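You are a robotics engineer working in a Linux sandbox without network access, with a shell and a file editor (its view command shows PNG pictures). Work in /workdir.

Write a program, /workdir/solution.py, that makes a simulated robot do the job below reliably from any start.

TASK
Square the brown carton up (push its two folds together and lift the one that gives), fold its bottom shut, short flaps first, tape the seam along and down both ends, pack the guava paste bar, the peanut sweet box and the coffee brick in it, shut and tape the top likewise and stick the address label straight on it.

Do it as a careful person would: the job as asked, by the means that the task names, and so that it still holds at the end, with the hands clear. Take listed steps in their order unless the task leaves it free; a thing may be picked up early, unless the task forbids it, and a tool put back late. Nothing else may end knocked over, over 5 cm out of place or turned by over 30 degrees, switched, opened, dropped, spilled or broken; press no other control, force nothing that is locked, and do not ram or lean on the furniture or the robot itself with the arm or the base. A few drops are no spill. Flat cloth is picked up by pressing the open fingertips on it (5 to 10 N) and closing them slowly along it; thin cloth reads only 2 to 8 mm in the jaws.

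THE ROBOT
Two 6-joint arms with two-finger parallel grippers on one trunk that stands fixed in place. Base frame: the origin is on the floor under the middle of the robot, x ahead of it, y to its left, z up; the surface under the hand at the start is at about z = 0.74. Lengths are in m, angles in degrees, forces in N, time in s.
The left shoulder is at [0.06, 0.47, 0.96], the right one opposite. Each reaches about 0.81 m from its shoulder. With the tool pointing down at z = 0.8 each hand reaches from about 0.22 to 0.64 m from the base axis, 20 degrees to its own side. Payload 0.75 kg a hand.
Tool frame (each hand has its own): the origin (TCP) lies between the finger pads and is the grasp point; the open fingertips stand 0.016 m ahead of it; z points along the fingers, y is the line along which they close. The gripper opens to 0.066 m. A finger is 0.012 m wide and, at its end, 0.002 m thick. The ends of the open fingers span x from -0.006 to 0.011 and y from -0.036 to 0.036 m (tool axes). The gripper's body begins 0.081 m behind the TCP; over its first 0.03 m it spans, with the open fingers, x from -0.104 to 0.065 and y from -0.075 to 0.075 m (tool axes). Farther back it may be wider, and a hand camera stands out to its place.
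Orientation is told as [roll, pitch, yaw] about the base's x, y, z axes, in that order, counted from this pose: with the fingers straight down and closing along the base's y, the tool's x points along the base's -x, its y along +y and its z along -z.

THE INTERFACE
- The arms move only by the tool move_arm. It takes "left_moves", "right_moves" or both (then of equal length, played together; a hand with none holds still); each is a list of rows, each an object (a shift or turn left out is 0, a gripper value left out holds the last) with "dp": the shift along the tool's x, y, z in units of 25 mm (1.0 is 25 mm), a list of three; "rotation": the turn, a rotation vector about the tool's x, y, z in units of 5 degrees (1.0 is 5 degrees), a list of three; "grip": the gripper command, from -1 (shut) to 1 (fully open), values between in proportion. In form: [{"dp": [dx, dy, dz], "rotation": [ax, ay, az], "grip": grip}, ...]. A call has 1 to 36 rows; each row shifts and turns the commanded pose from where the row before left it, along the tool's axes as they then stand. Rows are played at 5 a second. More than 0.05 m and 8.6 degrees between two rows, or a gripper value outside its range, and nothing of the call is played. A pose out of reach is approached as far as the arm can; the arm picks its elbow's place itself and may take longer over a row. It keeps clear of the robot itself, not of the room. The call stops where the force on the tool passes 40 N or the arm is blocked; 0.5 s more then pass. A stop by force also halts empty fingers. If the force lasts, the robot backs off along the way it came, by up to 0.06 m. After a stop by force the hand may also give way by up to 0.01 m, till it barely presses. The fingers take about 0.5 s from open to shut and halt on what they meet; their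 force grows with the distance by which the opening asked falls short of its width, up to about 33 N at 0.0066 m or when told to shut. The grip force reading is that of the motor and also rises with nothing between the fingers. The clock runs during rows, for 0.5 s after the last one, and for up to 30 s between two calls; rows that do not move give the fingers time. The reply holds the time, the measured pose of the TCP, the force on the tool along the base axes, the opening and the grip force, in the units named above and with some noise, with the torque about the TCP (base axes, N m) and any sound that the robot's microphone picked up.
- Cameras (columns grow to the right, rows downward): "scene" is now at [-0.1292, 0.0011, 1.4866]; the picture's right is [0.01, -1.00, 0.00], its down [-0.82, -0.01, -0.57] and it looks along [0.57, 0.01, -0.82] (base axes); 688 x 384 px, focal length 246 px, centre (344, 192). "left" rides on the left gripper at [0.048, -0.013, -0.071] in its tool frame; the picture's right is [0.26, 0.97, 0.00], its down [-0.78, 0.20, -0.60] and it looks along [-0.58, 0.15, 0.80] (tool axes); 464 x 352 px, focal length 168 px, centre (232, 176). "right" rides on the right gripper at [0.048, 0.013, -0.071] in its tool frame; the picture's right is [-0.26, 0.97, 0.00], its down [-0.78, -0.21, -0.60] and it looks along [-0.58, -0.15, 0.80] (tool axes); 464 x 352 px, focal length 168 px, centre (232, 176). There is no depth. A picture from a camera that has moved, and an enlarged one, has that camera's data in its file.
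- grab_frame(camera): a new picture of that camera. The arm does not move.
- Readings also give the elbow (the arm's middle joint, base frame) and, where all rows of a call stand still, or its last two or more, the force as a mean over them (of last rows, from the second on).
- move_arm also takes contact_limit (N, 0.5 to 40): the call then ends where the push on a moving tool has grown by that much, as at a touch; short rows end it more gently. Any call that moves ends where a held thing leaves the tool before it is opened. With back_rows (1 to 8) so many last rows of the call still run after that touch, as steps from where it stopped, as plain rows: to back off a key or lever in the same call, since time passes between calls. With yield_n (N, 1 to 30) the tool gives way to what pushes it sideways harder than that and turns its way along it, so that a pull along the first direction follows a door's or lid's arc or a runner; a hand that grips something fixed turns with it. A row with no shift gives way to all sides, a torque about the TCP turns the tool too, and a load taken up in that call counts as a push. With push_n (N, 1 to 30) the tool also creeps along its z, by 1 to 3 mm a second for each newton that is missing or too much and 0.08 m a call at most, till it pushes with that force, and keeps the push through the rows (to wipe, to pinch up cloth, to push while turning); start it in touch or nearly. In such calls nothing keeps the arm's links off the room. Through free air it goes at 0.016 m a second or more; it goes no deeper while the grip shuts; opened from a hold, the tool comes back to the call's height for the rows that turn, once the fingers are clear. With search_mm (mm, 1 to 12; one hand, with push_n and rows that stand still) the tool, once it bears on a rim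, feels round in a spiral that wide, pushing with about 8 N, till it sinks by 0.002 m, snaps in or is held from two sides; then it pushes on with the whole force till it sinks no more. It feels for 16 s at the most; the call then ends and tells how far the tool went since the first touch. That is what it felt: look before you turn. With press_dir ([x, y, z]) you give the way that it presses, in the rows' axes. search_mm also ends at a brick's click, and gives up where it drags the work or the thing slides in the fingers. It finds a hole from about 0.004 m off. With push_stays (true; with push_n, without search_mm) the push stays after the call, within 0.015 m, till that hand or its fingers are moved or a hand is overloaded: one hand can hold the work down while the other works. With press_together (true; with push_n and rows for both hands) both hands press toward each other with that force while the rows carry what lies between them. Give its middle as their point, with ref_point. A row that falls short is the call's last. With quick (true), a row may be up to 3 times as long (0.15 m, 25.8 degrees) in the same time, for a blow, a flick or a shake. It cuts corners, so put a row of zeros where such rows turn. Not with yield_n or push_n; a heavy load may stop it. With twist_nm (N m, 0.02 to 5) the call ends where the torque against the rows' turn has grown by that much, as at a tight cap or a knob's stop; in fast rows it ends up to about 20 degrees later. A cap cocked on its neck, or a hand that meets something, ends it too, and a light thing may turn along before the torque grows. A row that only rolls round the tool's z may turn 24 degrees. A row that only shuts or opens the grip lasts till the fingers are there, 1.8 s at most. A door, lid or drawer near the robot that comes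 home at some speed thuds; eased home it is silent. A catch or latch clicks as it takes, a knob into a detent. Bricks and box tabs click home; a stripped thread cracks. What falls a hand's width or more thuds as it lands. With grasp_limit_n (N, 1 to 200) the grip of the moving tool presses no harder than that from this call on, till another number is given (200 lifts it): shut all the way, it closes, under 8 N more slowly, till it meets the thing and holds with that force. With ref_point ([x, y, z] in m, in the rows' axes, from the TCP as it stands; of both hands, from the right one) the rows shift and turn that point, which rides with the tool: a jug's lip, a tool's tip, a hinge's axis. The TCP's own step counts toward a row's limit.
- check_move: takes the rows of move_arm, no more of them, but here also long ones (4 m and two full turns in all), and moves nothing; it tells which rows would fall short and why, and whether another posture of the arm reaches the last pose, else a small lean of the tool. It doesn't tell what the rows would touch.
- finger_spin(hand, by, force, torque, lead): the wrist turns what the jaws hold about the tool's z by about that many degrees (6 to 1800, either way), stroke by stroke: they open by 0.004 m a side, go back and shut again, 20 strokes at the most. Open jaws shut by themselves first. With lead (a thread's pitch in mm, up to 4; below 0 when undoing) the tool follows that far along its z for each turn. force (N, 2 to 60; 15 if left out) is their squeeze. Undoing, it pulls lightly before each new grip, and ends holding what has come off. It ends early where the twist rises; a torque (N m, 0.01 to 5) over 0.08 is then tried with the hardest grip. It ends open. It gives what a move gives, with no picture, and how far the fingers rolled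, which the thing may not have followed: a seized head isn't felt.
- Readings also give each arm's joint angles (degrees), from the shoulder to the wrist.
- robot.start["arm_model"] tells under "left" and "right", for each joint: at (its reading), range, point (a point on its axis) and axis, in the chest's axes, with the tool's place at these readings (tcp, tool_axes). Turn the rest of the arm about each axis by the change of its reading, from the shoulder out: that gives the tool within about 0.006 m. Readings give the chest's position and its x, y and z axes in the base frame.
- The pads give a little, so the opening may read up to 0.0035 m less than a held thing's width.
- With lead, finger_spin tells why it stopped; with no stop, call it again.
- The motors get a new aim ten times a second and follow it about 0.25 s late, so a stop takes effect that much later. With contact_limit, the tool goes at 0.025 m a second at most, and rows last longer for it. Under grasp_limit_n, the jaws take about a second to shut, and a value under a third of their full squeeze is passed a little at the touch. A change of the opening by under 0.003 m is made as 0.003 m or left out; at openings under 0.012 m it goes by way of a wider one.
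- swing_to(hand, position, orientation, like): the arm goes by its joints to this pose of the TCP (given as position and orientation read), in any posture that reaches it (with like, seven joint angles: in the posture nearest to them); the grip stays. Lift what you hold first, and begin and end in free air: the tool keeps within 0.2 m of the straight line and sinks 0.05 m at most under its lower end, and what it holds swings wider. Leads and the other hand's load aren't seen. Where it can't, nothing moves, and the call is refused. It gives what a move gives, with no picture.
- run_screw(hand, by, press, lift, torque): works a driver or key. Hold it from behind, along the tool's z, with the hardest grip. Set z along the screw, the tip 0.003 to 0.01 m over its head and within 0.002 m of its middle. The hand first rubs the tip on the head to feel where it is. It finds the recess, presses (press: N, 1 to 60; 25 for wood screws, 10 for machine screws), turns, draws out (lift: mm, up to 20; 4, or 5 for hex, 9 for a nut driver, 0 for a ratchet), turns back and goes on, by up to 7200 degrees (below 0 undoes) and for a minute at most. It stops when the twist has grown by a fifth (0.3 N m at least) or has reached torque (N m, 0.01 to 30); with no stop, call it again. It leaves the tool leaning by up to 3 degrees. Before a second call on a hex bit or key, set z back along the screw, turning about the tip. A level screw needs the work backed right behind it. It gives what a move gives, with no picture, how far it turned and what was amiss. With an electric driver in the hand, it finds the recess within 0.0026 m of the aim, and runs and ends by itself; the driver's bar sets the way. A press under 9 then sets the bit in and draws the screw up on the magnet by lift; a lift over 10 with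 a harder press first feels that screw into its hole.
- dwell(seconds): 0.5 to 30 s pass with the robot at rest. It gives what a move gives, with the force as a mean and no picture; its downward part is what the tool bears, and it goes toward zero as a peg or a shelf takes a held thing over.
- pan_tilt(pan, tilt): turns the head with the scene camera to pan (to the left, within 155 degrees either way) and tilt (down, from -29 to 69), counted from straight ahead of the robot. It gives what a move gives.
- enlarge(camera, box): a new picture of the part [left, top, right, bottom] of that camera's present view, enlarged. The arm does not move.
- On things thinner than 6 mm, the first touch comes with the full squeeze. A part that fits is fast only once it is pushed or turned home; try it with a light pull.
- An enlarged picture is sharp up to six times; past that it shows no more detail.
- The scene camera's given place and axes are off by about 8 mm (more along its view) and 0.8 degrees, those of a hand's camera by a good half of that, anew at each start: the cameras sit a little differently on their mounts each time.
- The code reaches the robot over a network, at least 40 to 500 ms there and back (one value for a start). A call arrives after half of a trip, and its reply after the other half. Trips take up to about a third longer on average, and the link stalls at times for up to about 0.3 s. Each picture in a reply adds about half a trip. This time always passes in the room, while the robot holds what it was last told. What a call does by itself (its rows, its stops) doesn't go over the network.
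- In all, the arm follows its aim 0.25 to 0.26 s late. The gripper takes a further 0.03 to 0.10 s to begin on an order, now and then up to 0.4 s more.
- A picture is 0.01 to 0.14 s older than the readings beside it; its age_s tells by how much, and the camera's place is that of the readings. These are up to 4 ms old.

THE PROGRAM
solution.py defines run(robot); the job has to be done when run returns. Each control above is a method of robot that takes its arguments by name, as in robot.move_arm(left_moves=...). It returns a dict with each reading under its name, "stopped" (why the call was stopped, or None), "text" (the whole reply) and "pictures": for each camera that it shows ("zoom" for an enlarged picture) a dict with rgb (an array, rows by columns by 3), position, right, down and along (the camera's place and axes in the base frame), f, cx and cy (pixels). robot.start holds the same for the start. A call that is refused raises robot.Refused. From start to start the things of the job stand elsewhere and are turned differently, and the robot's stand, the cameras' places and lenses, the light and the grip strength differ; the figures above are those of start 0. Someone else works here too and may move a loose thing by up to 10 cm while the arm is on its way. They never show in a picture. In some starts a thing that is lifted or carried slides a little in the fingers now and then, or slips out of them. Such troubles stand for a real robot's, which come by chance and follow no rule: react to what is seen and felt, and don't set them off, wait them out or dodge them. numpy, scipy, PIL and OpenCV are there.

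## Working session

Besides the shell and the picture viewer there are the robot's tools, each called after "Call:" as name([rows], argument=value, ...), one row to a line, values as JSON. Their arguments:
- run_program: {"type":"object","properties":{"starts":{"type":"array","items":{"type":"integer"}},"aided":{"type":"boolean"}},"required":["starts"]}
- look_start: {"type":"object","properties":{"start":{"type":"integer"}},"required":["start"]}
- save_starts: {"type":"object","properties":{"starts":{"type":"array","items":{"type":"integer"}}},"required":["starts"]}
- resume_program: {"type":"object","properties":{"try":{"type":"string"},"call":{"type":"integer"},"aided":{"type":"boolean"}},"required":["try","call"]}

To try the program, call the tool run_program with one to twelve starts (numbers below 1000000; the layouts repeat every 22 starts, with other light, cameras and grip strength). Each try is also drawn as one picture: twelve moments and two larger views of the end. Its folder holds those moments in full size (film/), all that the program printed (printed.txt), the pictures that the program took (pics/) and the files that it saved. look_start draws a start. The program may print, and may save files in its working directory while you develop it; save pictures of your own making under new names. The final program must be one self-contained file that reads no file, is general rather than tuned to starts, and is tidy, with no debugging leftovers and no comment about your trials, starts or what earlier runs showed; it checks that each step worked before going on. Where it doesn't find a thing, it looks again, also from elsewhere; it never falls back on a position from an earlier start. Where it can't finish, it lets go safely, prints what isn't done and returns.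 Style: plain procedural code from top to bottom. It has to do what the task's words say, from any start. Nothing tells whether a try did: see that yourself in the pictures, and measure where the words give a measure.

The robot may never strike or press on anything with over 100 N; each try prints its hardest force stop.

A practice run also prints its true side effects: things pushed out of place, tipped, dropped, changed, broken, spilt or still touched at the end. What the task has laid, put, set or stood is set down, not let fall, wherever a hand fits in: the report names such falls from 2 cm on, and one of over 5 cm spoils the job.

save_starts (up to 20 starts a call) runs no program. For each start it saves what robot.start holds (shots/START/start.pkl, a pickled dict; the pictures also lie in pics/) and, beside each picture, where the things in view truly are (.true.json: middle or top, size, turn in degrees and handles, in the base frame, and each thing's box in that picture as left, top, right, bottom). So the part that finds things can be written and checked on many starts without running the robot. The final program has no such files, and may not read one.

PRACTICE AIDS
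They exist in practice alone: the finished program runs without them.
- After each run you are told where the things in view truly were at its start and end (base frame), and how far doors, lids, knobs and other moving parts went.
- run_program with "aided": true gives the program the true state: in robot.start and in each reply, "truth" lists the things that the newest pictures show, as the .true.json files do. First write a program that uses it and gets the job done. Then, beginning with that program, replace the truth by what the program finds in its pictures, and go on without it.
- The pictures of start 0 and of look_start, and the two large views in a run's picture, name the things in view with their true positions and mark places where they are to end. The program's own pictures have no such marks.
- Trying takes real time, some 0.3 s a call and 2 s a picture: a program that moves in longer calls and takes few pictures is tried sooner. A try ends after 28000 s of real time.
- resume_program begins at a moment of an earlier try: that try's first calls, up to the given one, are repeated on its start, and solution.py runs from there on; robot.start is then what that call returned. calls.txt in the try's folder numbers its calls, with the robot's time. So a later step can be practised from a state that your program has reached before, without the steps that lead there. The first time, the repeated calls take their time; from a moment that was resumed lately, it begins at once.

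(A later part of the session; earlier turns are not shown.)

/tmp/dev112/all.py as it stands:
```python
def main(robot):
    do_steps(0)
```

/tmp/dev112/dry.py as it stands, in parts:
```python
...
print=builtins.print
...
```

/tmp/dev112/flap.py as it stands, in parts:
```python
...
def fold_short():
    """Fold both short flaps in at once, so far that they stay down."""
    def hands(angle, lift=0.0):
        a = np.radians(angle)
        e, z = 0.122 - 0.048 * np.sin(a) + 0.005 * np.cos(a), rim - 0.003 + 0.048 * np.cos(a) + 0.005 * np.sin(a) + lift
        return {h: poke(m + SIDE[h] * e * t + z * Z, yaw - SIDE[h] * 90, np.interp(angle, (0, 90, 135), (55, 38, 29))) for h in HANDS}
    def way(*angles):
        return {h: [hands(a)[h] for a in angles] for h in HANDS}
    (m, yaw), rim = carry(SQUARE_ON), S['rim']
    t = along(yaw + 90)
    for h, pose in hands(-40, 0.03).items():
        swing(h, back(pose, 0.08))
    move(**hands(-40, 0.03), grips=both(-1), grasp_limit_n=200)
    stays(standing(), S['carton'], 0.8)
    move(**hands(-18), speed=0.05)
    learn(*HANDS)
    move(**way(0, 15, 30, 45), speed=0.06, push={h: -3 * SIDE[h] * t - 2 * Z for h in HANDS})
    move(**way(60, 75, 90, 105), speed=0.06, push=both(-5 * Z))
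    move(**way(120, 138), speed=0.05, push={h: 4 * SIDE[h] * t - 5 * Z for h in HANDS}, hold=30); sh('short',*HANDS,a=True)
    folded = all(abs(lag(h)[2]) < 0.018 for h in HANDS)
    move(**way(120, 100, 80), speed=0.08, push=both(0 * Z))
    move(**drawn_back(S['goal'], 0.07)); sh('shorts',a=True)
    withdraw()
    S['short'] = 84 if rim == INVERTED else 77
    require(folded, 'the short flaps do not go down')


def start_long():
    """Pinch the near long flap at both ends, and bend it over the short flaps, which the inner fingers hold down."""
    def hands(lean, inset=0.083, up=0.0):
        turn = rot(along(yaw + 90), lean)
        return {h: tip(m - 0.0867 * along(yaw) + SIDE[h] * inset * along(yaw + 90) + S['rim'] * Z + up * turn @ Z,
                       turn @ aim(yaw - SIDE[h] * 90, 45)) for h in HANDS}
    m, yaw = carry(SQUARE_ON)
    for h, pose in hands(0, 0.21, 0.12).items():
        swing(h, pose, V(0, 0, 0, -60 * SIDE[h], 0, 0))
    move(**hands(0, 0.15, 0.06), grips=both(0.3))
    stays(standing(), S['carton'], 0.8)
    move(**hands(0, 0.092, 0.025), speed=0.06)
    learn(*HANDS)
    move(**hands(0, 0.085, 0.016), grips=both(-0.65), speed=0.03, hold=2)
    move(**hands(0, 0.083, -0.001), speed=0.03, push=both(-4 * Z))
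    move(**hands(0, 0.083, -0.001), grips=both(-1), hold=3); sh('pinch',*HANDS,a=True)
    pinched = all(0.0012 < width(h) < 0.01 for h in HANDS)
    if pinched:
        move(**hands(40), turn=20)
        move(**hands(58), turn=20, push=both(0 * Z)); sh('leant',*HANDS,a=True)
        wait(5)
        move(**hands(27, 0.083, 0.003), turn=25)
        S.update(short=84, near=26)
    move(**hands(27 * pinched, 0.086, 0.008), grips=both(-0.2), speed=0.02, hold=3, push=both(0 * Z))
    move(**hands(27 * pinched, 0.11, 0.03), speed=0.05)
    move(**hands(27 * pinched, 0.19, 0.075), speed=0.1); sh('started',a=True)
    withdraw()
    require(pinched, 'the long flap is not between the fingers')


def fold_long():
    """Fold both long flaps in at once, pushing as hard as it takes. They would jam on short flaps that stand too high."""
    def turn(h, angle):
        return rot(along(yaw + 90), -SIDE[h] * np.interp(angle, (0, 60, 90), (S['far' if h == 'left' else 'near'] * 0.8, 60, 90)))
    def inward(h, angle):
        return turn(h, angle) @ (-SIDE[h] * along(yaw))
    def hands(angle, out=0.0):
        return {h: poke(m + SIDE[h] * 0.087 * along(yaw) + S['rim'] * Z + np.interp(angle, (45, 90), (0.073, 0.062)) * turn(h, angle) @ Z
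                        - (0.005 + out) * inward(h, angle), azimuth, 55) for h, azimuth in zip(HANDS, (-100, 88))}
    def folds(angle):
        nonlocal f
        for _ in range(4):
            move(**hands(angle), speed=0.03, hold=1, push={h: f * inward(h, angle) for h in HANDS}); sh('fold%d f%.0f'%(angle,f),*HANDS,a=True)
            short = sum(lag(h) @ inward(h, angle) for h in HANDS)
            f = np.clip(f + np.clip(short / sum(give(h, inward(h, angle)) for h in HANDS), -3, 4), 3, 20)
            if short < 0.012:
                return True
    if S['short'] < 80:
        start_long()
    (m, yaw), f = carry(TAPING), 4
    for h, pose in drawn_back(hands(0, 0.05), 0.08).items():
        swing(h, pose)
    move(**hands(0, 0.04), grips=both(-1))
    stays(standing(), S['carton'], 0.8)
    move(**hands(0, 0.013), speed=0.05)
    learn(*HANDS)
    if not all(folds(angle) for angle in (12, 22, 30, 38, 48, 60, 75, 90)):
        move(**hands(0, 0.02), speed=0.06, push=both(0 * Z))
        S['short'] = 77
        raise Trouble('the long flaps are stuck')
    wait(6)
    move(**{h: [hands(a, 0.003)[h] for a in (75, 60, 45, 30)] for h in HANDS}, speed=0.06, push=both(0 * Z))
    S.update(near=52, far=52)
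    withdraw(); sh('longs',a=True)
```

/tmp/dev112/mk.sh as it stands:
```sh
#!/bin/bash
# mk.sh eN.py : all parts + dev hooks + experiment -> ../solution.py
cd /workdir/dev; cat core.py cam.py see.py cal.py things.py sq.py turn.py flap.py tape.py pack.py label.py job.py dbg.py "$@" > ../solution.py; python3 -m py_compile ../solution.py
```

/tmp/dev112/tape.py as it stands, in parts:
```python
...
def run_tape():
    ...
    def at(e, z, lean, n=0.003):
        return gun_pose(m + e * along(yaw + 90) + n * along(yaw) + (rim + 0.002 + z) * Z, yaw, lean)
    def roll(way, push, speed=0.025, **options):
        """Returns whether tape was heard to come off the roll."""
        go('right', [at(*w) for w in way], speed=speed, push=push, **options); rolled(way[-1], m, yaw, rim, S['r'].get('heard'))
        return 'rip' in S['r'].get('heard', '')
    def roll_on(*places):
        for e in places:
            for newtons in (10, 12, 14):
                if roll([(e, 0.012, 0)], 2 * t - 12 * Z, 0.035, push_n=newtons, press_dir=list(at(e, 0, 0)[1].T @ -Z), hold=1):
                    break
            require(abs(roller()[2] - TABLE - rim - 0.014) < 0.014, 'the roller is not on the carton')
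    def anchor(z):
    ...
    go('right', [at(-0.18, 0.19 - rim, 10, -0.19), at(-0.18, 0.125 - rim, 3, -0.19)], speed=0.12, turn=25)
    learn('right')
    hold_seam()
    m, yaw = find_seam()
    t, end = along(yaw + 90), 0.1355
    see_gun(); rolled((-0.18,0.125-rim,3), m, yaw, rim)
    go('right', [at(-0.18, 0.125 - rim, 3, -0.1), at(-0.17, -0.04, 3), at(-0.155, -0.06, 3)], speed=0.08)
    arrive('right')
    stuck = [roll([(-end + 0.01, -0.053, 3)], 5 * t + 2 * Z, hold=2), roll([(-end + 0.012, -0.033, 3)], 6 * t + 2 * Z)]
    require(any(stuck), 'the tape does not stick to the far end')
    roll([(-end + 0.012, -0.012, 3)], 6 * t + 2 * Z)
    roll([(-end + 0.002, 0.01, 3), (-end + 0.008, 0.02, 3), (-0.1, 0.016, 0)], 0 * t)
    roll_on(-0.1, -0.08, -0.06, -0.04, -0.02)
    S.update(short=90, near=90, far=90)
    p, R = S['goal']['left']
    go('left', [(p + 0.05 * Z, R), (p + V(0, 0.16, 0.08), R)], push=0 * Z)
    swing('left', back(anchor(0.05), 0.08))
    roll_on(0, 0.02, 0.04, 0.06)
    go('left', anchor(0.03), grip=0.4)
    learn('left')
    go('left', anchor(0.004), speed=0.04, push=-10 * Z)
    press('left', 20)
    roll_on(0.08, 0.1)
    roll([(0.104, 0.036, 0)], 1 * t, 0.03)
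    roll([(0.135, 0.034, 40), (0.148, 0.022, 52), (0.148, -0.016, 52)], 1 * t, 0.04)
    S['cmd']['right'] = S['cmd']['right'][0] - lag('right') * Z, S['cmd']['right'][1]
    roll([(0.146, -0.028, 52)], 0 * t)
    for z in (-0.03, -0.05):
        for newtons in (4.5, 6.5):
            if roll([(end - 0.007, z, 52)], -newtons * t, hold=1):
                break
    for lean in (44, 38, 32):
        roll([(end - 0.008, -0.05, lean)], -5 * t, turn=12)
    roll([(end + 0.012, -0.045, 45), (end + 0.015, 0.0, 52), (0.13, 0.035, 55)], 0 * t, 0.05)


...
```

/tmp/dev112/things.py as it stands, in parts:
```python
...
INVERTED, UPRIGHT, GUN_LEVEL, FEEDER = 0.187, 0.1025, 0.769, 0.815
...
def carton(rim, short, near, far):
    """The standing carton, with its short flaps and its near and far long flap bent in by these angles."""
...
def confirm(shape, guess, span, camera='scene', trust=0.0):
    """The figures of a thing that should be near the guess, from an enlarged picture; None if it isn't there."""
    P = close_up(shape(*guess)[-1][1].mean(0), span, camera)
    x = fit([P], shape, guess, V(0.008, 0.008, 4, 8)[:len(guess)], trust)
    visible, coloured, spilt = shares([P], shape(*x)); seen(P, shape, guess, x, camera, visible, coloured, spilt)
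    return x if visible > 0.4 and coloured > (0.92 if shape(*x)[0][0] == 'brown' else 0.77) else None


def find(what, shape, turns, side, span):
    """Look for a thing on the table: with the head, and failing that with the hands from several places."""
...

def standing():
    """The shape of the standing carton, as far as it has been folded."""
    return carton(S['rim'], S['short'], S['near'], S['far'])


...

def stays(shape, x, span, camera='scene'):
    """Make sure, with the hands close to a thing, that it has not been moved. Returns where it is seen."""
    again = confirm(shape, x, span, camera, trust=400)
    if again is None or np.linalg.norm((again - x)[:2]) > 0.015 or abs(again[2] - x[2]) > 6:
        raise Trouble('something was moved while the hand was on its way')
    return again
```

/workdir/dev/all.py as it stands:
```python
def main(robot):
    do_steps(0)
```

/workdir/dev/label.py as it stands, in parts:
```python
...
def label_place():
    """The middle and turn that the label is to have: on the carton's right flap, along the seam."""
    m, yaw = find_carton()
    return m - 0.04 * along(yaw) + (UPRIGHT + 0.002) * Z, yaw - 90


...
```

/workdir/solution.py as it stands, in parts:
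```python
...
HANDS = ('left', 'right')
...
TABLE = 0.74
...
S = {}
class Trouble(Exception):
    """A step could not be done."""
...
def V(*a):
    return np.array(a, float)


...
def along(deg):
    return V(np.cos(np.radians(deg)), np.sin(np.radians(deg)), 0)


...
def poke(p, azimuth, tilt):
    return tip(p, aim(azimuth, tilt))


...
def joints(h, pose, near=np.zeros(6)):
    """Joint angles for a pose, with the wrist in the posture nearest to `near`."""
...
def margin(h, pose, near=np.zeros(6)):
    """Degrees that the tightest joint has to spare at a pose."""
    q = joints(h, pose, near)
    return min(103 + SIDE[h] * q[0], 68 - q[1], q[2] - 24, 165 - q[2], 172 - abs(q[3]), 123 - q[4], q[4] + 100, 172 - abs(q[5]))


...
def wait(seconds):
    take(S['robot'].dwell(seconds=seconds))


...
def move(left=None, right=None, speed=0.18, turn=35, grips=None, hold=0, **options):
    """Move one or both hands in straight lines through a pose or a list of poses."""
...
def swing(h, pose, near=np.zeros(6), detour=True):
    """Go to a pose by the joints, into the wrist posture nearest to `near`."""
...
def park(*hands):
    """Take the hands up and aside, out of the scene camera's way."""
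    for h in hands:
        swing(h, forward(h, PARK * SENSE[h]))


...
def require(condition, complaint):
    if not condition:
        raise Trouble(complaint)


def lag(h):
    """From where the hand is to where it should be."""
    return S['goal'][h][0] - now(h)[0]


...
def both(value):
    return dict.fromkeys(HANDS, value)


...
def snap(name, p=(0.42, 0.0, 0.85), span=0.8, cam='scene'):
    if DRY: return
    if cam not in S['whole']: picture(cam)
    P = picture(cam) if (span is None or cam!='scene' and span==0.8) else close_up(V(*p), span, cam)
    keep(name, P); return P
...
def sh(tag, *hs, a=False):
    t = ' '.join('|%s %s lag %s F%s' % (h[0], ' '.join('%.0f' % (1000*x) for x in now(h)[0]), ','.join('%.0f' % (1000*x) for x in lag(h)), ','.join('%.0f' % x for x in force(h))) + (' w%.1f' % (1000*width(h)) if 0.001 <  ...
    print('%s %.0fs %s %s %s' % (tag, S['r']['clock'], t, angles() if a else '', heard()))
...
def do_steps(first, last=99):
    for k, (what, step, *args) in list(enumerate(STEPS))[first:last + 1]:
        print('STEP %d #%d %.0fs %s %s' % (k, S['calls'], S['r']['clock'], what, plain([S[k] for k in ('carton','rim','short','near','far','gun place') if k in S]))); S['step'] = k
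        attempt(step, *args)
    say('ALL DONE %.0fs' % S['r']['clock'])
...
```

View /tmp/m.png

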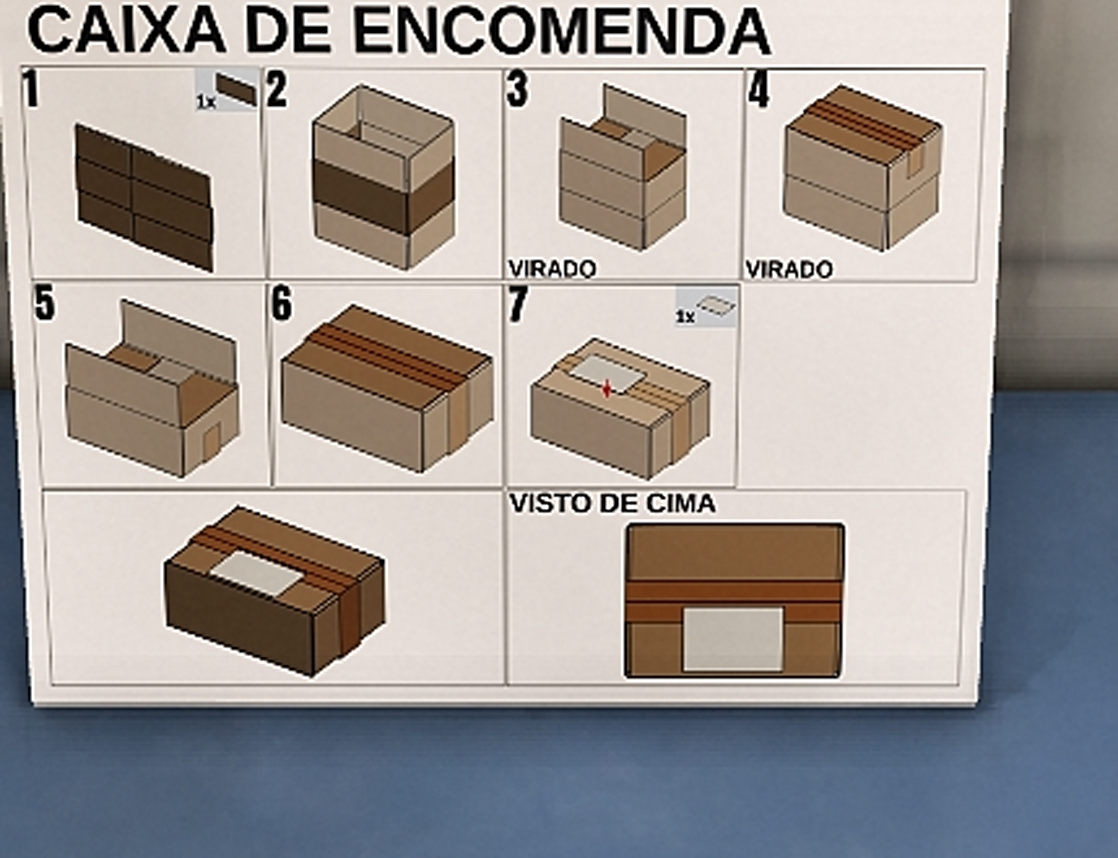

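```bash
cd /workdir/dev; python3 - <<'P'
s=open('flap.py').read()
s=s.replace("    if S['short'] < 80:\n        start_long()\n","    if S['near'] < 20:\n        start_long()\n")
s=s.replace("""    if not all(folds(angle) for angle in (12, 22, 30, 38, 48, 60, 75, 90)):
        move(**hands(0, 0.02), speed=0.06, push=both(0 * Z))
        S['short'] = 77
        raise Trouble('the long flaps are stuck')
    wait(6)
""","""    if not all(folds(angle) for angle in (12, 22, 30, 38, 48, 60, 75)):
        move(**hands(0, 0.02), speed=0.06, push=both(0 * Z))
        raise Trouble('the long flaps are stuck')
    move(**hands(90), speed=0.03, push=both(-max(f, 10) * Z), hold=30); sh('fold90',*HANDS,a=True)
""")
s=s.replace('"""Fold both long flaps in at once, pushing as hard as it takes. They would jam on short flaps that stand too high."""','"""Fold both long flaps in at once, pushing as hard as it takes. The near one leads, lest they jam on the short flaps."""')
s=s.replace("    S['short'] = 84 if rim == INVERTED else 77\n","    S['short'] = 80\n")
s=s.replace("        S.update(short=84, near=26)\n","        S.update(short=85, near=26)\n")
open('flap.py','w').write(s)

s=open('things.py').read()
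old=s[s.index("def standing():"):s.index("def stays(")]
new='''def standing(x, y, yaw, shut=0):
    """The standing carton, as far as it has been folded, or with its long flaps as far in as `shut`."""
    return carton(S['rim'], S['short'], max(S['near'], shut), max(S['far'], shut))(x, y, yaw)


def find_carton():
    """The middle and turn of the standing carton."""
    x = confirm(standing, S['carton'], 0.8)
    if x is None:
        x = find('carton', standing, [(S['carton'][2] + turn, shut) for turn in range(-45, 46, 15) for shut in (0, 52, 90)], 0, 0.8)
        if x[3] > 35:
            S['near'] = S['far'] = max(S['far'], min(x[3], 90))
    S['carton'] = x[:3]
    return V(*x[:2], TABLE), x[2]


'''
s=s.replace(old,new)
open('things.py','w').write(s)
for f in ('turn.py','flap.py'):
    s=open(f).read().replace('standing()','standing'); open(f,'w').write(s)

s=open('tape.py').read()
old=s[s.index("    stuck = [roll("):s.index("    roll([(-end + 0.002, 0.01, 3)")]
new='''    for z in (-0.053, -0.033, -0.012):
        stuck = any(roll([(-end + 0.01, z, 3)], newtons * t + 2 * Z, hold=2) for newtons in (5, 7))
        require(stuck or z < -0.05, 'the tape does not stick to the far end')
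'''
s=s.replace(old,new)
old=s[s.index("    roll([(0.135, 0.034, 40)"):s.index("    roll([(end + 0.012, -0.045, 45)")]
new='''    roll([(0.135, 0.034, 40), (0.148, 0.022, 56), (0.148, -0.016, 56)], 1 * t, 0.04)
    S['cmd']['right'] = S['cmd']['right'][0] - lag('right') * Z, S['cmd']['right'][1]
    roll([(0.146, -0.028, 56)], 0 * t)
    for z in (-0.03, -0.05):
        any(roll([(end - 0.005, z, 56)], -newtons * t, hold=1) for newtons in (4, 6.5))
    for lean in (46, 38, 32):
        roll([(end - 0.007, -0.05, lean)], -5 * t, turn=12)
'''
s=s.replace(old,new)
s=s.replace("""            for newtons in (10, 12, 14):
                if roll([(e, 0.012, 0)], 2 * t - 12 * Z, 0.035, push_n=newtons, press_dir=list(at(e, 0, 0)[1].T @ -Z), hold=1):
                    break
""","""            down = list(at(e, 0, 0)[1].T @ -Z)
            any(roll([(e, 0.012, 0)], 2 * t - 12 * Z, 0.035, push_n=newtons, press_dir=down, hold=1) for newtons in (10, 12, 14))
""")
open('tape.py','w').write(s)
s=open('label.py').read()
s=s.replace("m - 0.04 * along(yaw)","m - 0.045 * along(yaw)")
open('label.py','w').write(s)
open('all.py','w').write('''def main(robot):
    do_steps(0)
    m, yaw = find_carton(); t = along(yaw + 90)
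    swing('right', poke(m - 0.2 * t - 0.12 * along(yaw) + 0.13 * Z, yaw + 45, 50)); snap('farend', m - 0.1235 * t + 0.05 * Z, 0.4, 'right'); park('right')
''')
P
./mk.sh all.py; python3 dry.py 1 13 0 2 11 2>&1 | cut -c1-420 | sed 's/slide [^;]*//; s/drawn [^;]*//g'; python3 - <<'P'
exec(open('/workdir/solution.py').read())
m=V(.44,-.04,TABLE); yaw=68; t=along(yaw+90); p=poke(m - 0.2 * t - 0.12 * along(yaw) + 0.13 * Z, yaw + 45, 50); builtins.print(p[0],margin('right',p),joints('right',p))
P
```

```text
<string>:234: UserWarning: Gimbal lock detected. Setting third angle to zero since it is not possible to uniquely determine all angles.
COMMON
  flip:941(swing) r-BOX 29
0 
2 ;; 
11 
[ 0.5851 -0.2371  0.88  ] 5.207902284285865 [   8.924    62.7921   33.9634   48.3769   96.2809 -104.2906]
```

Call:
run_program(starts=[6,7,9,10,11,12], aided=true)

```text
start 6: the program ran to its end; ended at 619 s after 429 calls; force stops 0; side effects: yd carton back bottom is still touched; yd gun is still touched; picture: runs/113_start6/film.png
truly, at the start (base frame, m): brown carton middle [0.461, 0.108, 0.742], turned -82.0 degrees; guava paste bar middle [0.322, 0.361, 0.759], turned 90.0 degrees; brown carton inside top [0.417, 0.102, 0.828], turned -82.0 degrees; peanut sweet box middle [0.41, 0.406, 0.759], turned 96.0 degrees; coffee brick middle [0.54, 0.374, 0.761], turned 62.0 degrees; address label middle [0.533, -0.461, 0.815], turned -83.0 degrees; brown carton back bottom flap middle [0.392, -0.073, 0.752], turned to 0.0 degrees (shut 90.0, open 0.0); brown carton left bottom flap middle [0.367, 0.13, 0.749], turned to 0.0 degrees (shut 90.0, open 0.0); brown carton left wall middle [0.456, 0.143, 0.749], turned to 2.0 degrees (shut 90.0, open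 0.0); brown carton front bottom flap middle [0.368, 0.095, 0.742], turned to 0.0 degrees (shut 90.0, open 0.0); brown carton back wall middle [0.485, -0.06, 0.752], turned to 178.0 degrees (shut 90.0, open 0.0); brown carton left top flap middle [0.545, 0.156, 0.749], turned to 0.0 degrees (shut 90.0, open 0.0); brown carton front top flap middle [0.554, 0.122, 0.742], turned to 0.0 degrees (shut 90.0, open 0.0); brown carton back top flap middle [0.578, -0.047, 0.752], turned to 0.0 degrees (shut 90.0, open 0.0); red tape gun middle [0.485, -0.266, 0.769], turned -11.0 degrees
truly, at the end (base frame, m): brown carton middle [0.357, -0.113, 0.876], turned -29.0 degrees; guava paste bar middle [0.322, 0.361, 0.759], turned 90.0 degrees; brown carton inside top [0.399, -0.037, 0.921], turned -29.0 degrees; peanut sweet box middle [0.41, 0.406, 0.759], turned 96.0 degrees; coffee brick middle [0.54, 0.374, 0.761], turned 62.0 degrees; address label middle [0.533, -0.461, 0.815], turned -83.0 degrees; brown carton back bottom flap middle [0.419, 0.002, 0.927], turned to 90.3 degrees (shut 90.0, open 0.0); red tape gun middle [0.386, -0.216, 1.062], turned -35.0 degrees; brown carton back wall middle [0.44, 0.04, 0.876], turned to 89.4 degrees (shut 90.0, open 0.0); brown carton right bottom flap middle [0.467, -0.075, 0.923], turned to 90.1 degrees (shut 90.0, open 0.0); brown carton front bottom flap middle [0.378, -0.075, 0.927], turned to 90.2 degrees (shut 90.0, open 0.0); brown carton left bottom flap middle [0.33, 0.003, 0.923], turned to 90.0 degrees (shut 90.0, open 0.0); brown carton right wall middle [0.505, -0.096, 0.876], turned to 90.6 degrees (shut 90.0, open 0.0); brown carton left wall middle [0.292, 0.024, 0.876], turned to 90.6 degrees (shut 90.0, open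 0.0); brown carton front top flap middle [0.357, -0.112, 0.783], turned to 0.9 degrees (shut 90.0, open 0.0); brown carton left top flap middle [0.292, 0.023, 0.787], turned to 0.1 degrees (shut 90.0, open 0.0)
truly, parts that move: brown carton back bottom flap turns from 90 (shut) to 0 (open) degrees: 0 at the start, 0 to 90.3 on the way, 90.3 at the end; brown carton left bottom flap turns from 90 (shut) to 0 (open) degrees: 0 at the start, 0 to 140.1 on the way, 90 at the end; brown carton left wall turns from 90 (shut) to 0 (open) degrees: 2 at the start, 2 to 135 on the way, 90.6 at the end; brown carton front bottom flap turns from 90 (shut) to 0 (open) degrees: 0 at the start, 0 to 90.3 on the way, 90.2 at the end; brown carton back wall turns from 90 (shut) to 0 (open) degrees: 178 at the start, 45 to 178 on the way, 89.4 at the end; brown carton left top flap turns from 90 (shut) to 0 (open) degrees: 0 at the start, 0 to 0.1 on the way, 0.1 at the end; brown carton front top flap turns from 90 (shut) to 0 (open) degrees: 0 at the start, -0.6 to 5 on the way, 0.9 at the end; brown carton back top flap turns from 90 (shut) to 0 (open) degrees: 0 at the start, -0.9 to 1.9 on the way, 1.9 at the end
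TROUBLE #214 305s the carton does not go where it should | fold_long:1024 carry:911
TROUBLE #287 404s the carton does not go where it should | fold_long:1024 carry:911
TROUBLE #428 619s a move was cut short (right hand out of reach, approached as far as the arm can) | tape:1226 lay_gun:1120
ABORT step 4 SystemExit('trouble')

start 7: the program ran to its end; ended at 1079 s after 626 calls; force stops 0; side effects: none; picture: runs/113_start7/film.png
truly, at the start (base frame, m): brown carton middle [0.45, 0.095, 0.742], turned -83.0 degrees; guava paste bar middle [0.316, 0.414, 0.759], turned 84.0 degrees; brown carton inside top [0.406, 0.09, 0.828], turned -83.0 degrees; peanut sweet box middle [0.42, 0.452, 0.759], turned 100.0 degrees; coffee brick middle [0.518, 0.393, 0.761], turned -95.0 degrees; address label middle [0.484, -0.43, 0.815], turned -83.0 degrees; brown carton back bottom flap middle [0.377, -0.085, 0.752], turned to 0.0 degrees (shut 90.0, open 0.0); brown carton back wall middle [0.47, -0.074, 0.752], turned to 178.0 degrees (shut 90.0, open 0.0); brown carton front bottom flap middle [0.357, 0.084, 0.742], turned to 0.0 degrees (shut 90.0, open 0.0); brown carton left bottom flap middle [0.357, 0.119, 0.749], turned to 0.0 degrees (shut 90.0, open 0.0); brown carton left wall middle [0.446, 0.13, 0.749], turned to 2.0 degrees (shut 90.0, open 0.0); brown carton back top flap middle [0.563, -0.063, 0.752], turned to 0.0 degrees (shut 90.0, open 0.0); brown carton front top flap middle [0.543, 0.106, 0.742], turned to 0.0 degrees (shut 90.0, open 0.0); brown carton left top flap middle [0.536, 0.14, 0.749], turned to 0.0 degrees (shut 90.0, open 0.0); red tape gun middle [0.496, -0.256, 0.769], turned -5.0 degrees; leaflet middle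 [0.742, 0.103, 0.873], turned -82.0 degrees
truly, at the end (base frame, m): brown carton middle [0.48, 0.043, 0.792], turned -24.0 degrees; guava paste bar middle [0.53, -0.058, 0.766], turned 71.0 degrees; brown carton inside top [0.444, -0.036, 0.748], turned -24.0 degrees; peanut sweet box middle [0.368, 0.01, 0.766], turned 66.0 degrees; coffee brick middle [0.447, -0.024, 0.764], turned 66.0 degrees; address label middle [0.434, -0.081, 0.845], turned -115.0 degrees; label feeder middle [0.51, -0.427, 0.777], turned -83.0 degrees; red tape gun middle [0.503, -0.252, 0.769], turned -5.0 degrees
truly, parts that move: brown carton back bottom flap turns from 90 (shut) to 0 (open) degrees: 0 at the start, -1.5 to 90.3 on the way, 90 at the end; brown carton back wall turns from 90 (shut) to 0 (open) degrees: 178 at the start, 45 to 178 on the way, 90.1 at the end; brown carton front bottom flap turns from 90 (shut) to 0 (open) degrees: 0 at the start, 0 to 90.3 on the way, 90 at the end; brown carton left bottom flap turns from 90 (shut) to 0 (open) degrees: 0 at the start, 0 to 140.2 on the way, 89.7 at the end; brown carton left wall turns from 90 (shut) to 0 (open) degrees: 2 at the start, 2 to 135 on the way, 89.9 at the end; brown carton back top flap turns from 90 (shut) to 0 (open) degrees: 0 at the start, -2.8 to 90.3 on the way, 90.1 at the end; brown carton front top flap turns from 90 (shut) to 0 (open) degrees: 0 at the start, -1.5 to 90.3 on the way, 90.2 at the end; brown carton left top flap turns from 90 (shut) to 0 (open) degrees: 0 at the start, -0.7 to 129.9 on the way, 89.9 at the end
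TROUBLE #148 253s something was moved while the hand was on its way | fold_long:1024 carry:903 stays:694
ALL DONE 1072s

start 9: the program ran to its end; ended at 873 s after 586 calls; force stops 0; side effects: none; picture: runs/113_start9/film.png
truly, at the start (base frame, m): guava paste bar middle [0.417, 0.5, 0.759], turned 121.0 degrees; brown carton inside top [0.443, 0.081, 0.828], turned -89.0 degrees; peanut sweet box middle [0.413, 0.354, 0.759], turned 125.0 degrees; coffee brick middle [0.624, 0.364, 0.761], turned 2.0 degrees; address label middle [0.45, -0.482, 0.815], turned -89.0 degrees; brown carton back bottom flap middle [0.397, -0.09, 0.752], turned to 0.0 degrees (shut 90.0, open 0.0); brown carton back wall middle [0.491, -0.088, 0.752], turned to 178.0 degrees (shut 90.0, open 0.0); brown carton front bottom flap middle [0.394, 0.08, 0.742], turned to 0.0 degrees (shut 90.0, open 0.0); brown carton left bottom flap middle [0.397, 0.115, 0.749], turned to 0.0 degrees (shut 90.0, open 0.0); brown carton back top flap middle [0.585, -0.086, 0.752], turned to 0.0 degrees (shut 90.0, open 0.0); brown carton left wall middle [0.487, 0.117, 0.749], turned to 2.0 degrees (shut 90.0, open 0.0); red tape gun middle [0.507, -0.276, 0.769], turned 10.0 degrees; brown carton left top flap middle [0.577, 0.119, 0.749], turned to 0.0 degrees (shut 90.0, open 0.0)
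truly, at the end (base frame, m): brown carton middle [0.477, 0.042, 0.792], turned -24.0 degrees; guava paste bar middle [0.526, -0.063, 0.766], turned 69.0 degrees; brown carton inside top [0.443, -0.037, 0.748], turned -24.0 degrees; peanut sweet box middle [0.372, 0.005, 0.766], turned 65.0 degrees; coffee brick middle [0.452, -0.025, 0.764], turned 67.0 degrees; address label middle [0.428, -0.077, 0.845], turned -114.0 degrees; label feeder middle [0.476, -0.482, 0.777], turned -89.0 degrees; red tape gun middle [0.515, -0.277, 0.769], turned 9.0 degrees
truly, parts that move: brown carton back bottom flap turns from 90 (shut) to 0 (open) degrees: 0 at the start, 0 to 90.4 on the way, 90 at the end; brown carton back wall turns from 90 (shut) to 0 (open) degrees: 178 at the start, 45 to 178 on the way, 90 at the end; brown carton front bottom flap turns from 90 (shut) to 0 (open) degrees: 0 at the start, 0 to 90.3 on the way, 90 at the end; brown carton left bottom flap turns from 90 (shut) to 0 (open) degrees: 0 at the start, 0 to 140.9 on the way, 89.7 at the end; brown carton back top flap turns from 90 (shut) to 0 (open) degrees: 0 at the start, -0.9 to 90.3 on the way, 90.2 at the end; brown carton left wall turns from 90 (shut) to 0 (open) degrees: 2 at the start, 2 to 135 on the way, 90 at the end; brown carton left top flap turns from 90 (shut) to 0 (open) degrees: 0 at the start, 0 to 128 on the way, 89.9 at the end; brown carton front top flap turns from 90 (shut) to 0 (open) degrees: 0 at the start, -1.5 to 90.3 on the way, 90.2 at the end
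ALL DONE 868s

start 10: the program ran to its end; ended at 700 s after 388 calls; force stops 0; side effects: yd carton back bottom is still touched; picture: runs/113_start10/film.png
truly, at the start (base frame, m): brown carton middle [0.367, 0.118, 0.742], turned -64.0 degrees; guava paste bar middle [0.294, 0.388, 0.759], turned 45.0 degrees; brown carton inside top [0.327, 0.099, 0.828], turned -64.0 degrees; peanut sweet box middle [0.406, 0.364, 0.759], turned -98.0 degrees; coffee brick middle [0.606, 0.372, 0.761], turned 27.0 degrees; address label middle [0.601, -0.431, 0.815], turned -90.0 degrees; brown carton back bottom flap middle [0.359, -0.075, 0.752], turned to 0.0 degrees (shut 90.0, open 0.0); brown carton front bottom flap middle [0.283, 0.077, 0.742], turned to 0.0 degrees (shut 90.0, open 0.0); brown carton left bottom flap middle [0.271, 0.11, 0.749], turned to 0.0 degrees (shut 90.0, open 0.0); brown carton back wall middle [0.443, -0.034, 0.752], turned to 178.0 degrees (shut 90.0, open 0.0); brown carton left wall middle [0.351, 0.15, 0.749], turned to 2.0 degrees (shut 90.0, open 0.0); brown carton left top flap middle [0.432, 0.19, 0.749], turned to 0.0 degrees (shut 90.0, open 0.0); brown carton front top flap middle [0.451, 0.16, 0.742], turned to 0.0 degrees (shut 90.0, open 0.0); brown carton back top flap middle [0.527, 0.008, 0.752], turned to 0.0 degrees (shut 90.0, open 0.0); red tape gun middle [0.383, -0.267, 0.769], turned -6.0 degrees
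truly, at the end (base frame, m): brown carton middle [0.361, -0.118, 0.876], turned -26.0 degrees; guava paste bar middle [0.294, 0.388, 0.759], turned 45.0 degrees; brown carton inside top [0.399, -0.04, 0.921], turned -26.0 degrees; peanut sweet box middle [0.406, 0.364, 0.759], turned -98.0 degrees; coffee brick middle [0.606, 0.372, 0.761], turned 27.0 degrees; address label middle [0.601, -0.431, 0.815], turned -90.0 degrees; brown carton back bottom flap middle [0.421, -0.002, 0.927], turned to 90.3 degrees (shut 90.0, open 0.0); brown carton back wall middle [0.44, 0.037, 0.876], turned to 91.1 degrees (shut 90.0, open 0.0); red tape gun middle [0.385, -0.28, 0.769], turned -9.0 degrees; brown carton right bottom flap middle [0.471, -0.074, 0.923], turned to 90.0 degrees (shut 90.0, open 0.0); brown carton front bottom flap middle [0.38, -0.079, 0.927], turned to 90.1 degrees (shut 90.0, open 0.0); brown carton left bottom flap middle [0.329, -0.006, 0.923], turned to 90.0 degrees (shut 90.0, open 0.0); brown carton right wall middle [0.51, -0.094, 0.876], turned to 88.9 degrees (shut 90.0, open 0.0); brown carton left wall middle [0.291, 0.014, 0.876], turned to 88.9 degrees (shut 90.0, open 0.0); brown carton front top flap middle [0.361, -0.116, 0.783], turned to 1.6 degrees (shut 90.0, open 0.0); brown carton left top flap middle [0.291, 0.014, 0.787], turned to -0.0 degrees (shut 90.0, open 0.0)
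truly, parts that move: brown carton back bottom flap turns from 90 (shut) to 0 (open) degrees: 0 at the start, 0 to 90.3 on the way, 90.3 at the end; brown carton front bottom flap turns from 90 (shut) to 0 (open) degrees: 0 at the start, 0 to 90.3 on the way, 90.1 at the end; brown carton left bottom flap turns from 90 (shut) to 0 (open) degrees: 0 at the start, 0 to 140.5 on the way, 90 at the end; brown carton back wall turns from 90 (shut) to 0 (open) degrees: 178 at the start, 45 to 178 on the way, 91.1 at the end; brown carton left wall turns from 90 (shut) to 0 (open) degrees: 2 at the start, 2 to 135 on the way, 88.9 at the end; brown carton left top flap turns from 90 (shut) to 0 (open) degrees: 0 at the start, 0 to 0 on the way, -0 at the end; brown carton front top flap turns from 90 (shut) to 0 (open) degrees: 0 at the start, -1.1 to 4.3 on the way, 1.6 at the end; brown carton back top flap turns from 90 (shut) to 0 (open) degrees: 0 at the start, -1.5 to 2.8 on the way, 2 at the end
TROUBLE #245 434s a move was cut short (right hand out of reach, approached as far as the arm can) | tape:1226 lay_gun:1126
TROUBLE #319 570s a move was cut short (right hand out of reach, approached as far as the arm can) | tape:1226 lay_gun:1126
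TROUBLE #387 699s a move was cut short (right hand out of reach, approached as far as the arm can) | tape:1226 lay_gun:1126
ABORT step 4 SystemExit('trouble')

start 11: the program ran to its end; ended at 536 s after 316 calls; force stops 0; side effects: yd carton left bottom is still touched; yd carton front bottom is still touched; picture: runs/113_start11/film.png
truly, at the start (base frame, m): guava paste bar middle [0.347, 0.32, 0.759], turned -57.0 degrees; brown carton inside top [0.394, 0.102, 0.828], turned -99.0 degrees; peanut sweet box middle [0.452, 0.329, 0.759], turned 97.0 degrees; coffee brick middle [0.564, 0.356, 0.761], turned -80.0 degrees; address label middle [0.635, -0.432, 0.815], turned -101.0 degrees; brown carton left bottom flap middle [0.355, 0.144, 0.749], turned to 0.0 degrees (shut 90.0, open 0.0); brown carton left wall middle [0.444, 0.129, 0.749], turned to 2.0 degrees (shut 90.0, open 0.0); brown carton front bottom flap middle [0.346, 0.11, 0.742], turned to 0.0 degrees (shut 90.0, open 0.0); brown carton back bottom flap middle [0.318, -0.058, 0.752], turned to 0.0 degrees (shut 90.0, open 0.0); brown carton left top flap middle [0.533, 0.114, 0.749], turned to 0.0 degrees (shut 90.0, open 0.0); brown carton front top flap middle [0.531, 0.079, 0.742], turned to 0.0 degrees (shut 90.0, open 0.0); brown carton back wall middle [0.411, -0.073, 0.752], turned to 178.0 degrees (shut 90.0, open 0.0); brown carton back top flap middle [0.503, -0.089, 0.752], turned to 0.0 degrees (shut 90.0, open 0.0); leaflet middle [0.723, 0.114, 0.873], turned -89.0 degrees; red tape gun middle [0.427, -0.281, 0.769], turned 2.0 degrees
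truly, at the end (base frame, m): brown carton middle [0.37, -0.111, 0.876], turned -24.0 degrees; guava paste bar middle [0.347, 0.32, 0.759], turned -57.0 degrees; brown carton inside top [0.405, -0.032, 0.921], turned -24.0 degrees; peanut sweet box middle [0.452, 0.329, 0.759], turned 97.0 degrees; coffee brick middle [0.564, 0.356, 0.761], turned -80.0 degrees; address label middle [0.635, -0.432, 0.815], turned -101.0 degrees; brown carton left bottom flap middle [0.336, -0.002, 0.923], turned to 90.4 degrees (shut 90.0, open 0.0); brown carton left wall middle [0.297, 0.017, 0.876], turned to 87.7 degrees (shut 90.0, open 0.0); brown carton front bottom flap middle [0.388, -0.071, 0.927], turned to 90.3 degrees (shut 90.0, open 0.0); brown carton back bottom flap middle [0.447, 0.044, 0.97], turned to 1.8 degrees (shut 90.0, open 0.0); brown carton back wall middle [0.447, 0.045, 0.876], turned to 92.3 degrees (shut 90.0, open 0.0); brown carton right bottom flap middle [0.481, -0.064, 0.923], turned to 90.2 degrees (shut 90.0, open 0.0); brown carton left top flap middle [0.297, 0.017, 0.787], turned to 0.0 degrees (shut 90.0, open 0.0); red tape gun middle [0.428, -0.281, 0.769], turned 1.0 degrees; brown carton front top flap middle [0.37, -0.11, 0.783], turned to 0.3 degrees (shut 90.0, open 0.0); brown carton back top flap middle [0.447, 0.045, 0.783], turned to 0.4 degrees (shut 90.0, open 0.0)
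truly, parts that move: brown carton left bottom flap turns from 90 (shut) to 0 (open) degrees: 0 at the start, 0 to 140.2 on the way, 90.4 at the end; brown carton left wall turns from 90 (shut) to 0 (open) degrees: 2 at the start, 2 to 135 on the way, 87.7 at the end; brown carton front bottom flap turns from 90 (shut) to 0 (open) degrees: 0 at the start, 0 to 90.3 on the way, 90.3 at the end; brown carton back bottom flap turns from 90 (shut) to 0 (open) degrees: 0 at the start, 0 to 15.2 on the way, 1.8 at the end; brown carton left top flap turns from 90 (shut) to 0 (open) degrees: 0 at the start, 0 to 0 on the way, 0 at the end; brown carton front top flap turns from 90 (shut) to 0 (open) degrees: 0 at the start, -0.8 to 10.7 on the way, 0.3 at the end; brown carton back wall turns from 90 (shut) to 0 (open) degrees: 178 at the start, 45 to 178 on the way, 92.3 at the end; brown carton back top flap turns from 90 (shut) to 0 (open) degrees: 0 at the start, -1.4 to 2.5 on the way, 0.4 at the end
TROUBLE #216 363s the tape does not stick to the far end | tape:1223 run_tape:1184
TROUBLE #258 436s the tape does not stick to the far end | tape:1223 run_tape:1184
TROUBLE #315 535s the tape does not stick to the far end | tape:1223 run_tape:1184
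ABORT step 4 SystemExit('trouble')

start 12: the program ran to its end; ended at 497 s after 321 calls; force stops 1, the hardest at 40 N; side effects: yd carton left bottom is still touched; yd carton front bottom is still touched; picture: runs/113_start12/film.png
truly, at the start (base frame, m): guava paste bar middle [0.324, 0.396, 0.759], turned -70.0 degrees; brown carton inside top [0.422, 0.143, 0.828], turned -115.0 degrees; peanut sweet box middle [0.518, 0.358, 0.759], turned -118.0 degrees; coffee brick middle [0.649, 0.38, 0.761], turned 68.0 degrees; address label middle [0.481, -0.452, 0.815], turned -85.0 degrees; brown carton left bottom flap middle [0.395, 0.194, 0.749], turned to 0.0 degrees (shut 90.0, open 0.0); brown carton back bottom flap middle [0.305, 0.01, 0.752], turned to 0.0 degrees (shut 90.0, open 0.0); brown carton front bottom flap middle [0.377, 0.164, 0.742], turned to 0.0 degrees (shut 90.0, open 0.0); brown carton left wall middle [0.477, 0.156, 0.749], turned to 2.0 degrees (shut 90.0, open 0.0); brown carton back wall middle [0.39, -0.03, 0.752], turned to 178.0 degrees (shut 90.0, open 0.0); brown carton left top flap middle [0.558, 0.118, 0.749], turned to 0.0 degrees (shut 90.0, open 0.0); brown carton back top flap middle [0.476, -0.07, 0.752], turned to 0.0 degrees (shut 90.0, open 0.0); brown carton front top flap middle [0.547, 0.084, 0.742], turned to 0.0 degrees (shut 90.0, open 0.0); leaflet middle [0.72, 0.053, 0.873], turned -96.0 degrees
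truly, at the end (base frame, m): brown carton middle [0.364, -0.101, 0.876], turned -29.0 degrees; guava paste bar middle [0.324, 0.396, 0.759], turned -70.0 degrees; brown carton inside top [0.406, -0.025, 0.921], turned -29.0 degrees; peanut sweet box middle [0.518, 0.358, 0.759], turned -118.0 degrees; coffee brick middle [0.649, 0.38, 0.761], turned 68.0 degrees; address label middle [0.481, -0.452, 0.815], turned -85.0 degrees; brown carton left bottom flap middle [0.336, 0.015, 0.923], turned to 90.4 degrees (shut 90.0, open 0.0); brown carton front bottom flap middle [0.385, -0.063, 0.927], turned to 90.3 degrees (shut 90.0, open 0.0); brown carton left wall middle [0.297, 0.035, 0.876], turned to 91.6 degrees (shut 90.0, open 0.0); brown carton back bottom flap middle [0.444, 0.053, 0.97], turned to 0.1 degrees (shut 90.0, open 0.0); brown carton back wall middle [0.444, 0.053, 0.876], turned to 88.4 degrees (shut 90.0, open 0.0); brown carton right bottom flap middle [0.472, -0.063, 0.923], turned to 90.0 degrees (shut 90.0, open 0.0); red tape gun middle [0.52, -0.258, 0.769], turned 1.0 degrees; brown carton left top flap middle [0.297, 0.035, 0.786], turned to 0.0 degrees (shut 90.0, open 0.0); brown carton front top flap middle [0.366, -0.097, 0.783], turned to 6.4 degrees (shut 90.0, open 0.0); brown carton right wall middle [0.511, -0.083, 0.876], turned to 91.6 degrees (shut 90.0, open 0.0)
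truly, parts that move: brown carton left bottom flap turns from 90 (shut) to 0 (open) degrees: 0 at the start, 0 to 141.2 on the way, 90.4 at the end; brown carton back bottom flap turns from 90 (shut) to 0 (open) degrees: 0 at the start, 0 to 13.5 on the way, 0.1 at the end; brown carton front bottom flap turns from 90 (shut) to 0 (open) degrees: 0 at the start, 0 to 90.3 on the way, 90.3 at the end; brown carton left wall turns from 90 (shut) to 0 (open) degrees: 2 at the start, 2 to 135 on the way, 91.6 at the end; brown carton back wall turns from 90 (shut) to 0 (open) degrees: 178 at the start, 45 to 178 on the way, 88.4 at the end; brown carton left top flap turns from 90 (shut) to 0 (open) degrees: 0 at the start, 0 to 0.1 on the way, 0 at the end; brown carton back top flap turns from 90 (shut) to 0 (open) degrees: 0 at the start, -1 to 1.2 on the way, 1.2 at the end; brown carton front top flap turns from 90 (shut) to 0 (open) degrees: 0 at the start, -1.6 to 10.4 on the way, 6.4 at the end
TROUBLE #80 105s a move was cut short (stopped in row 3 (right hand): the force on the tool passed its limit at 40 N (the readings are from after the stop)) | erect:1403 square:830 open_up:799
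TROUBLE #263 401s the tape does not stick to the far end | tape:1223 run_tape:1184
TROUBLE #320 497s the tape does not stick to the far end | tape:1223 run_tape:1184
ABORT step 4 SystemExit('trouble')
```

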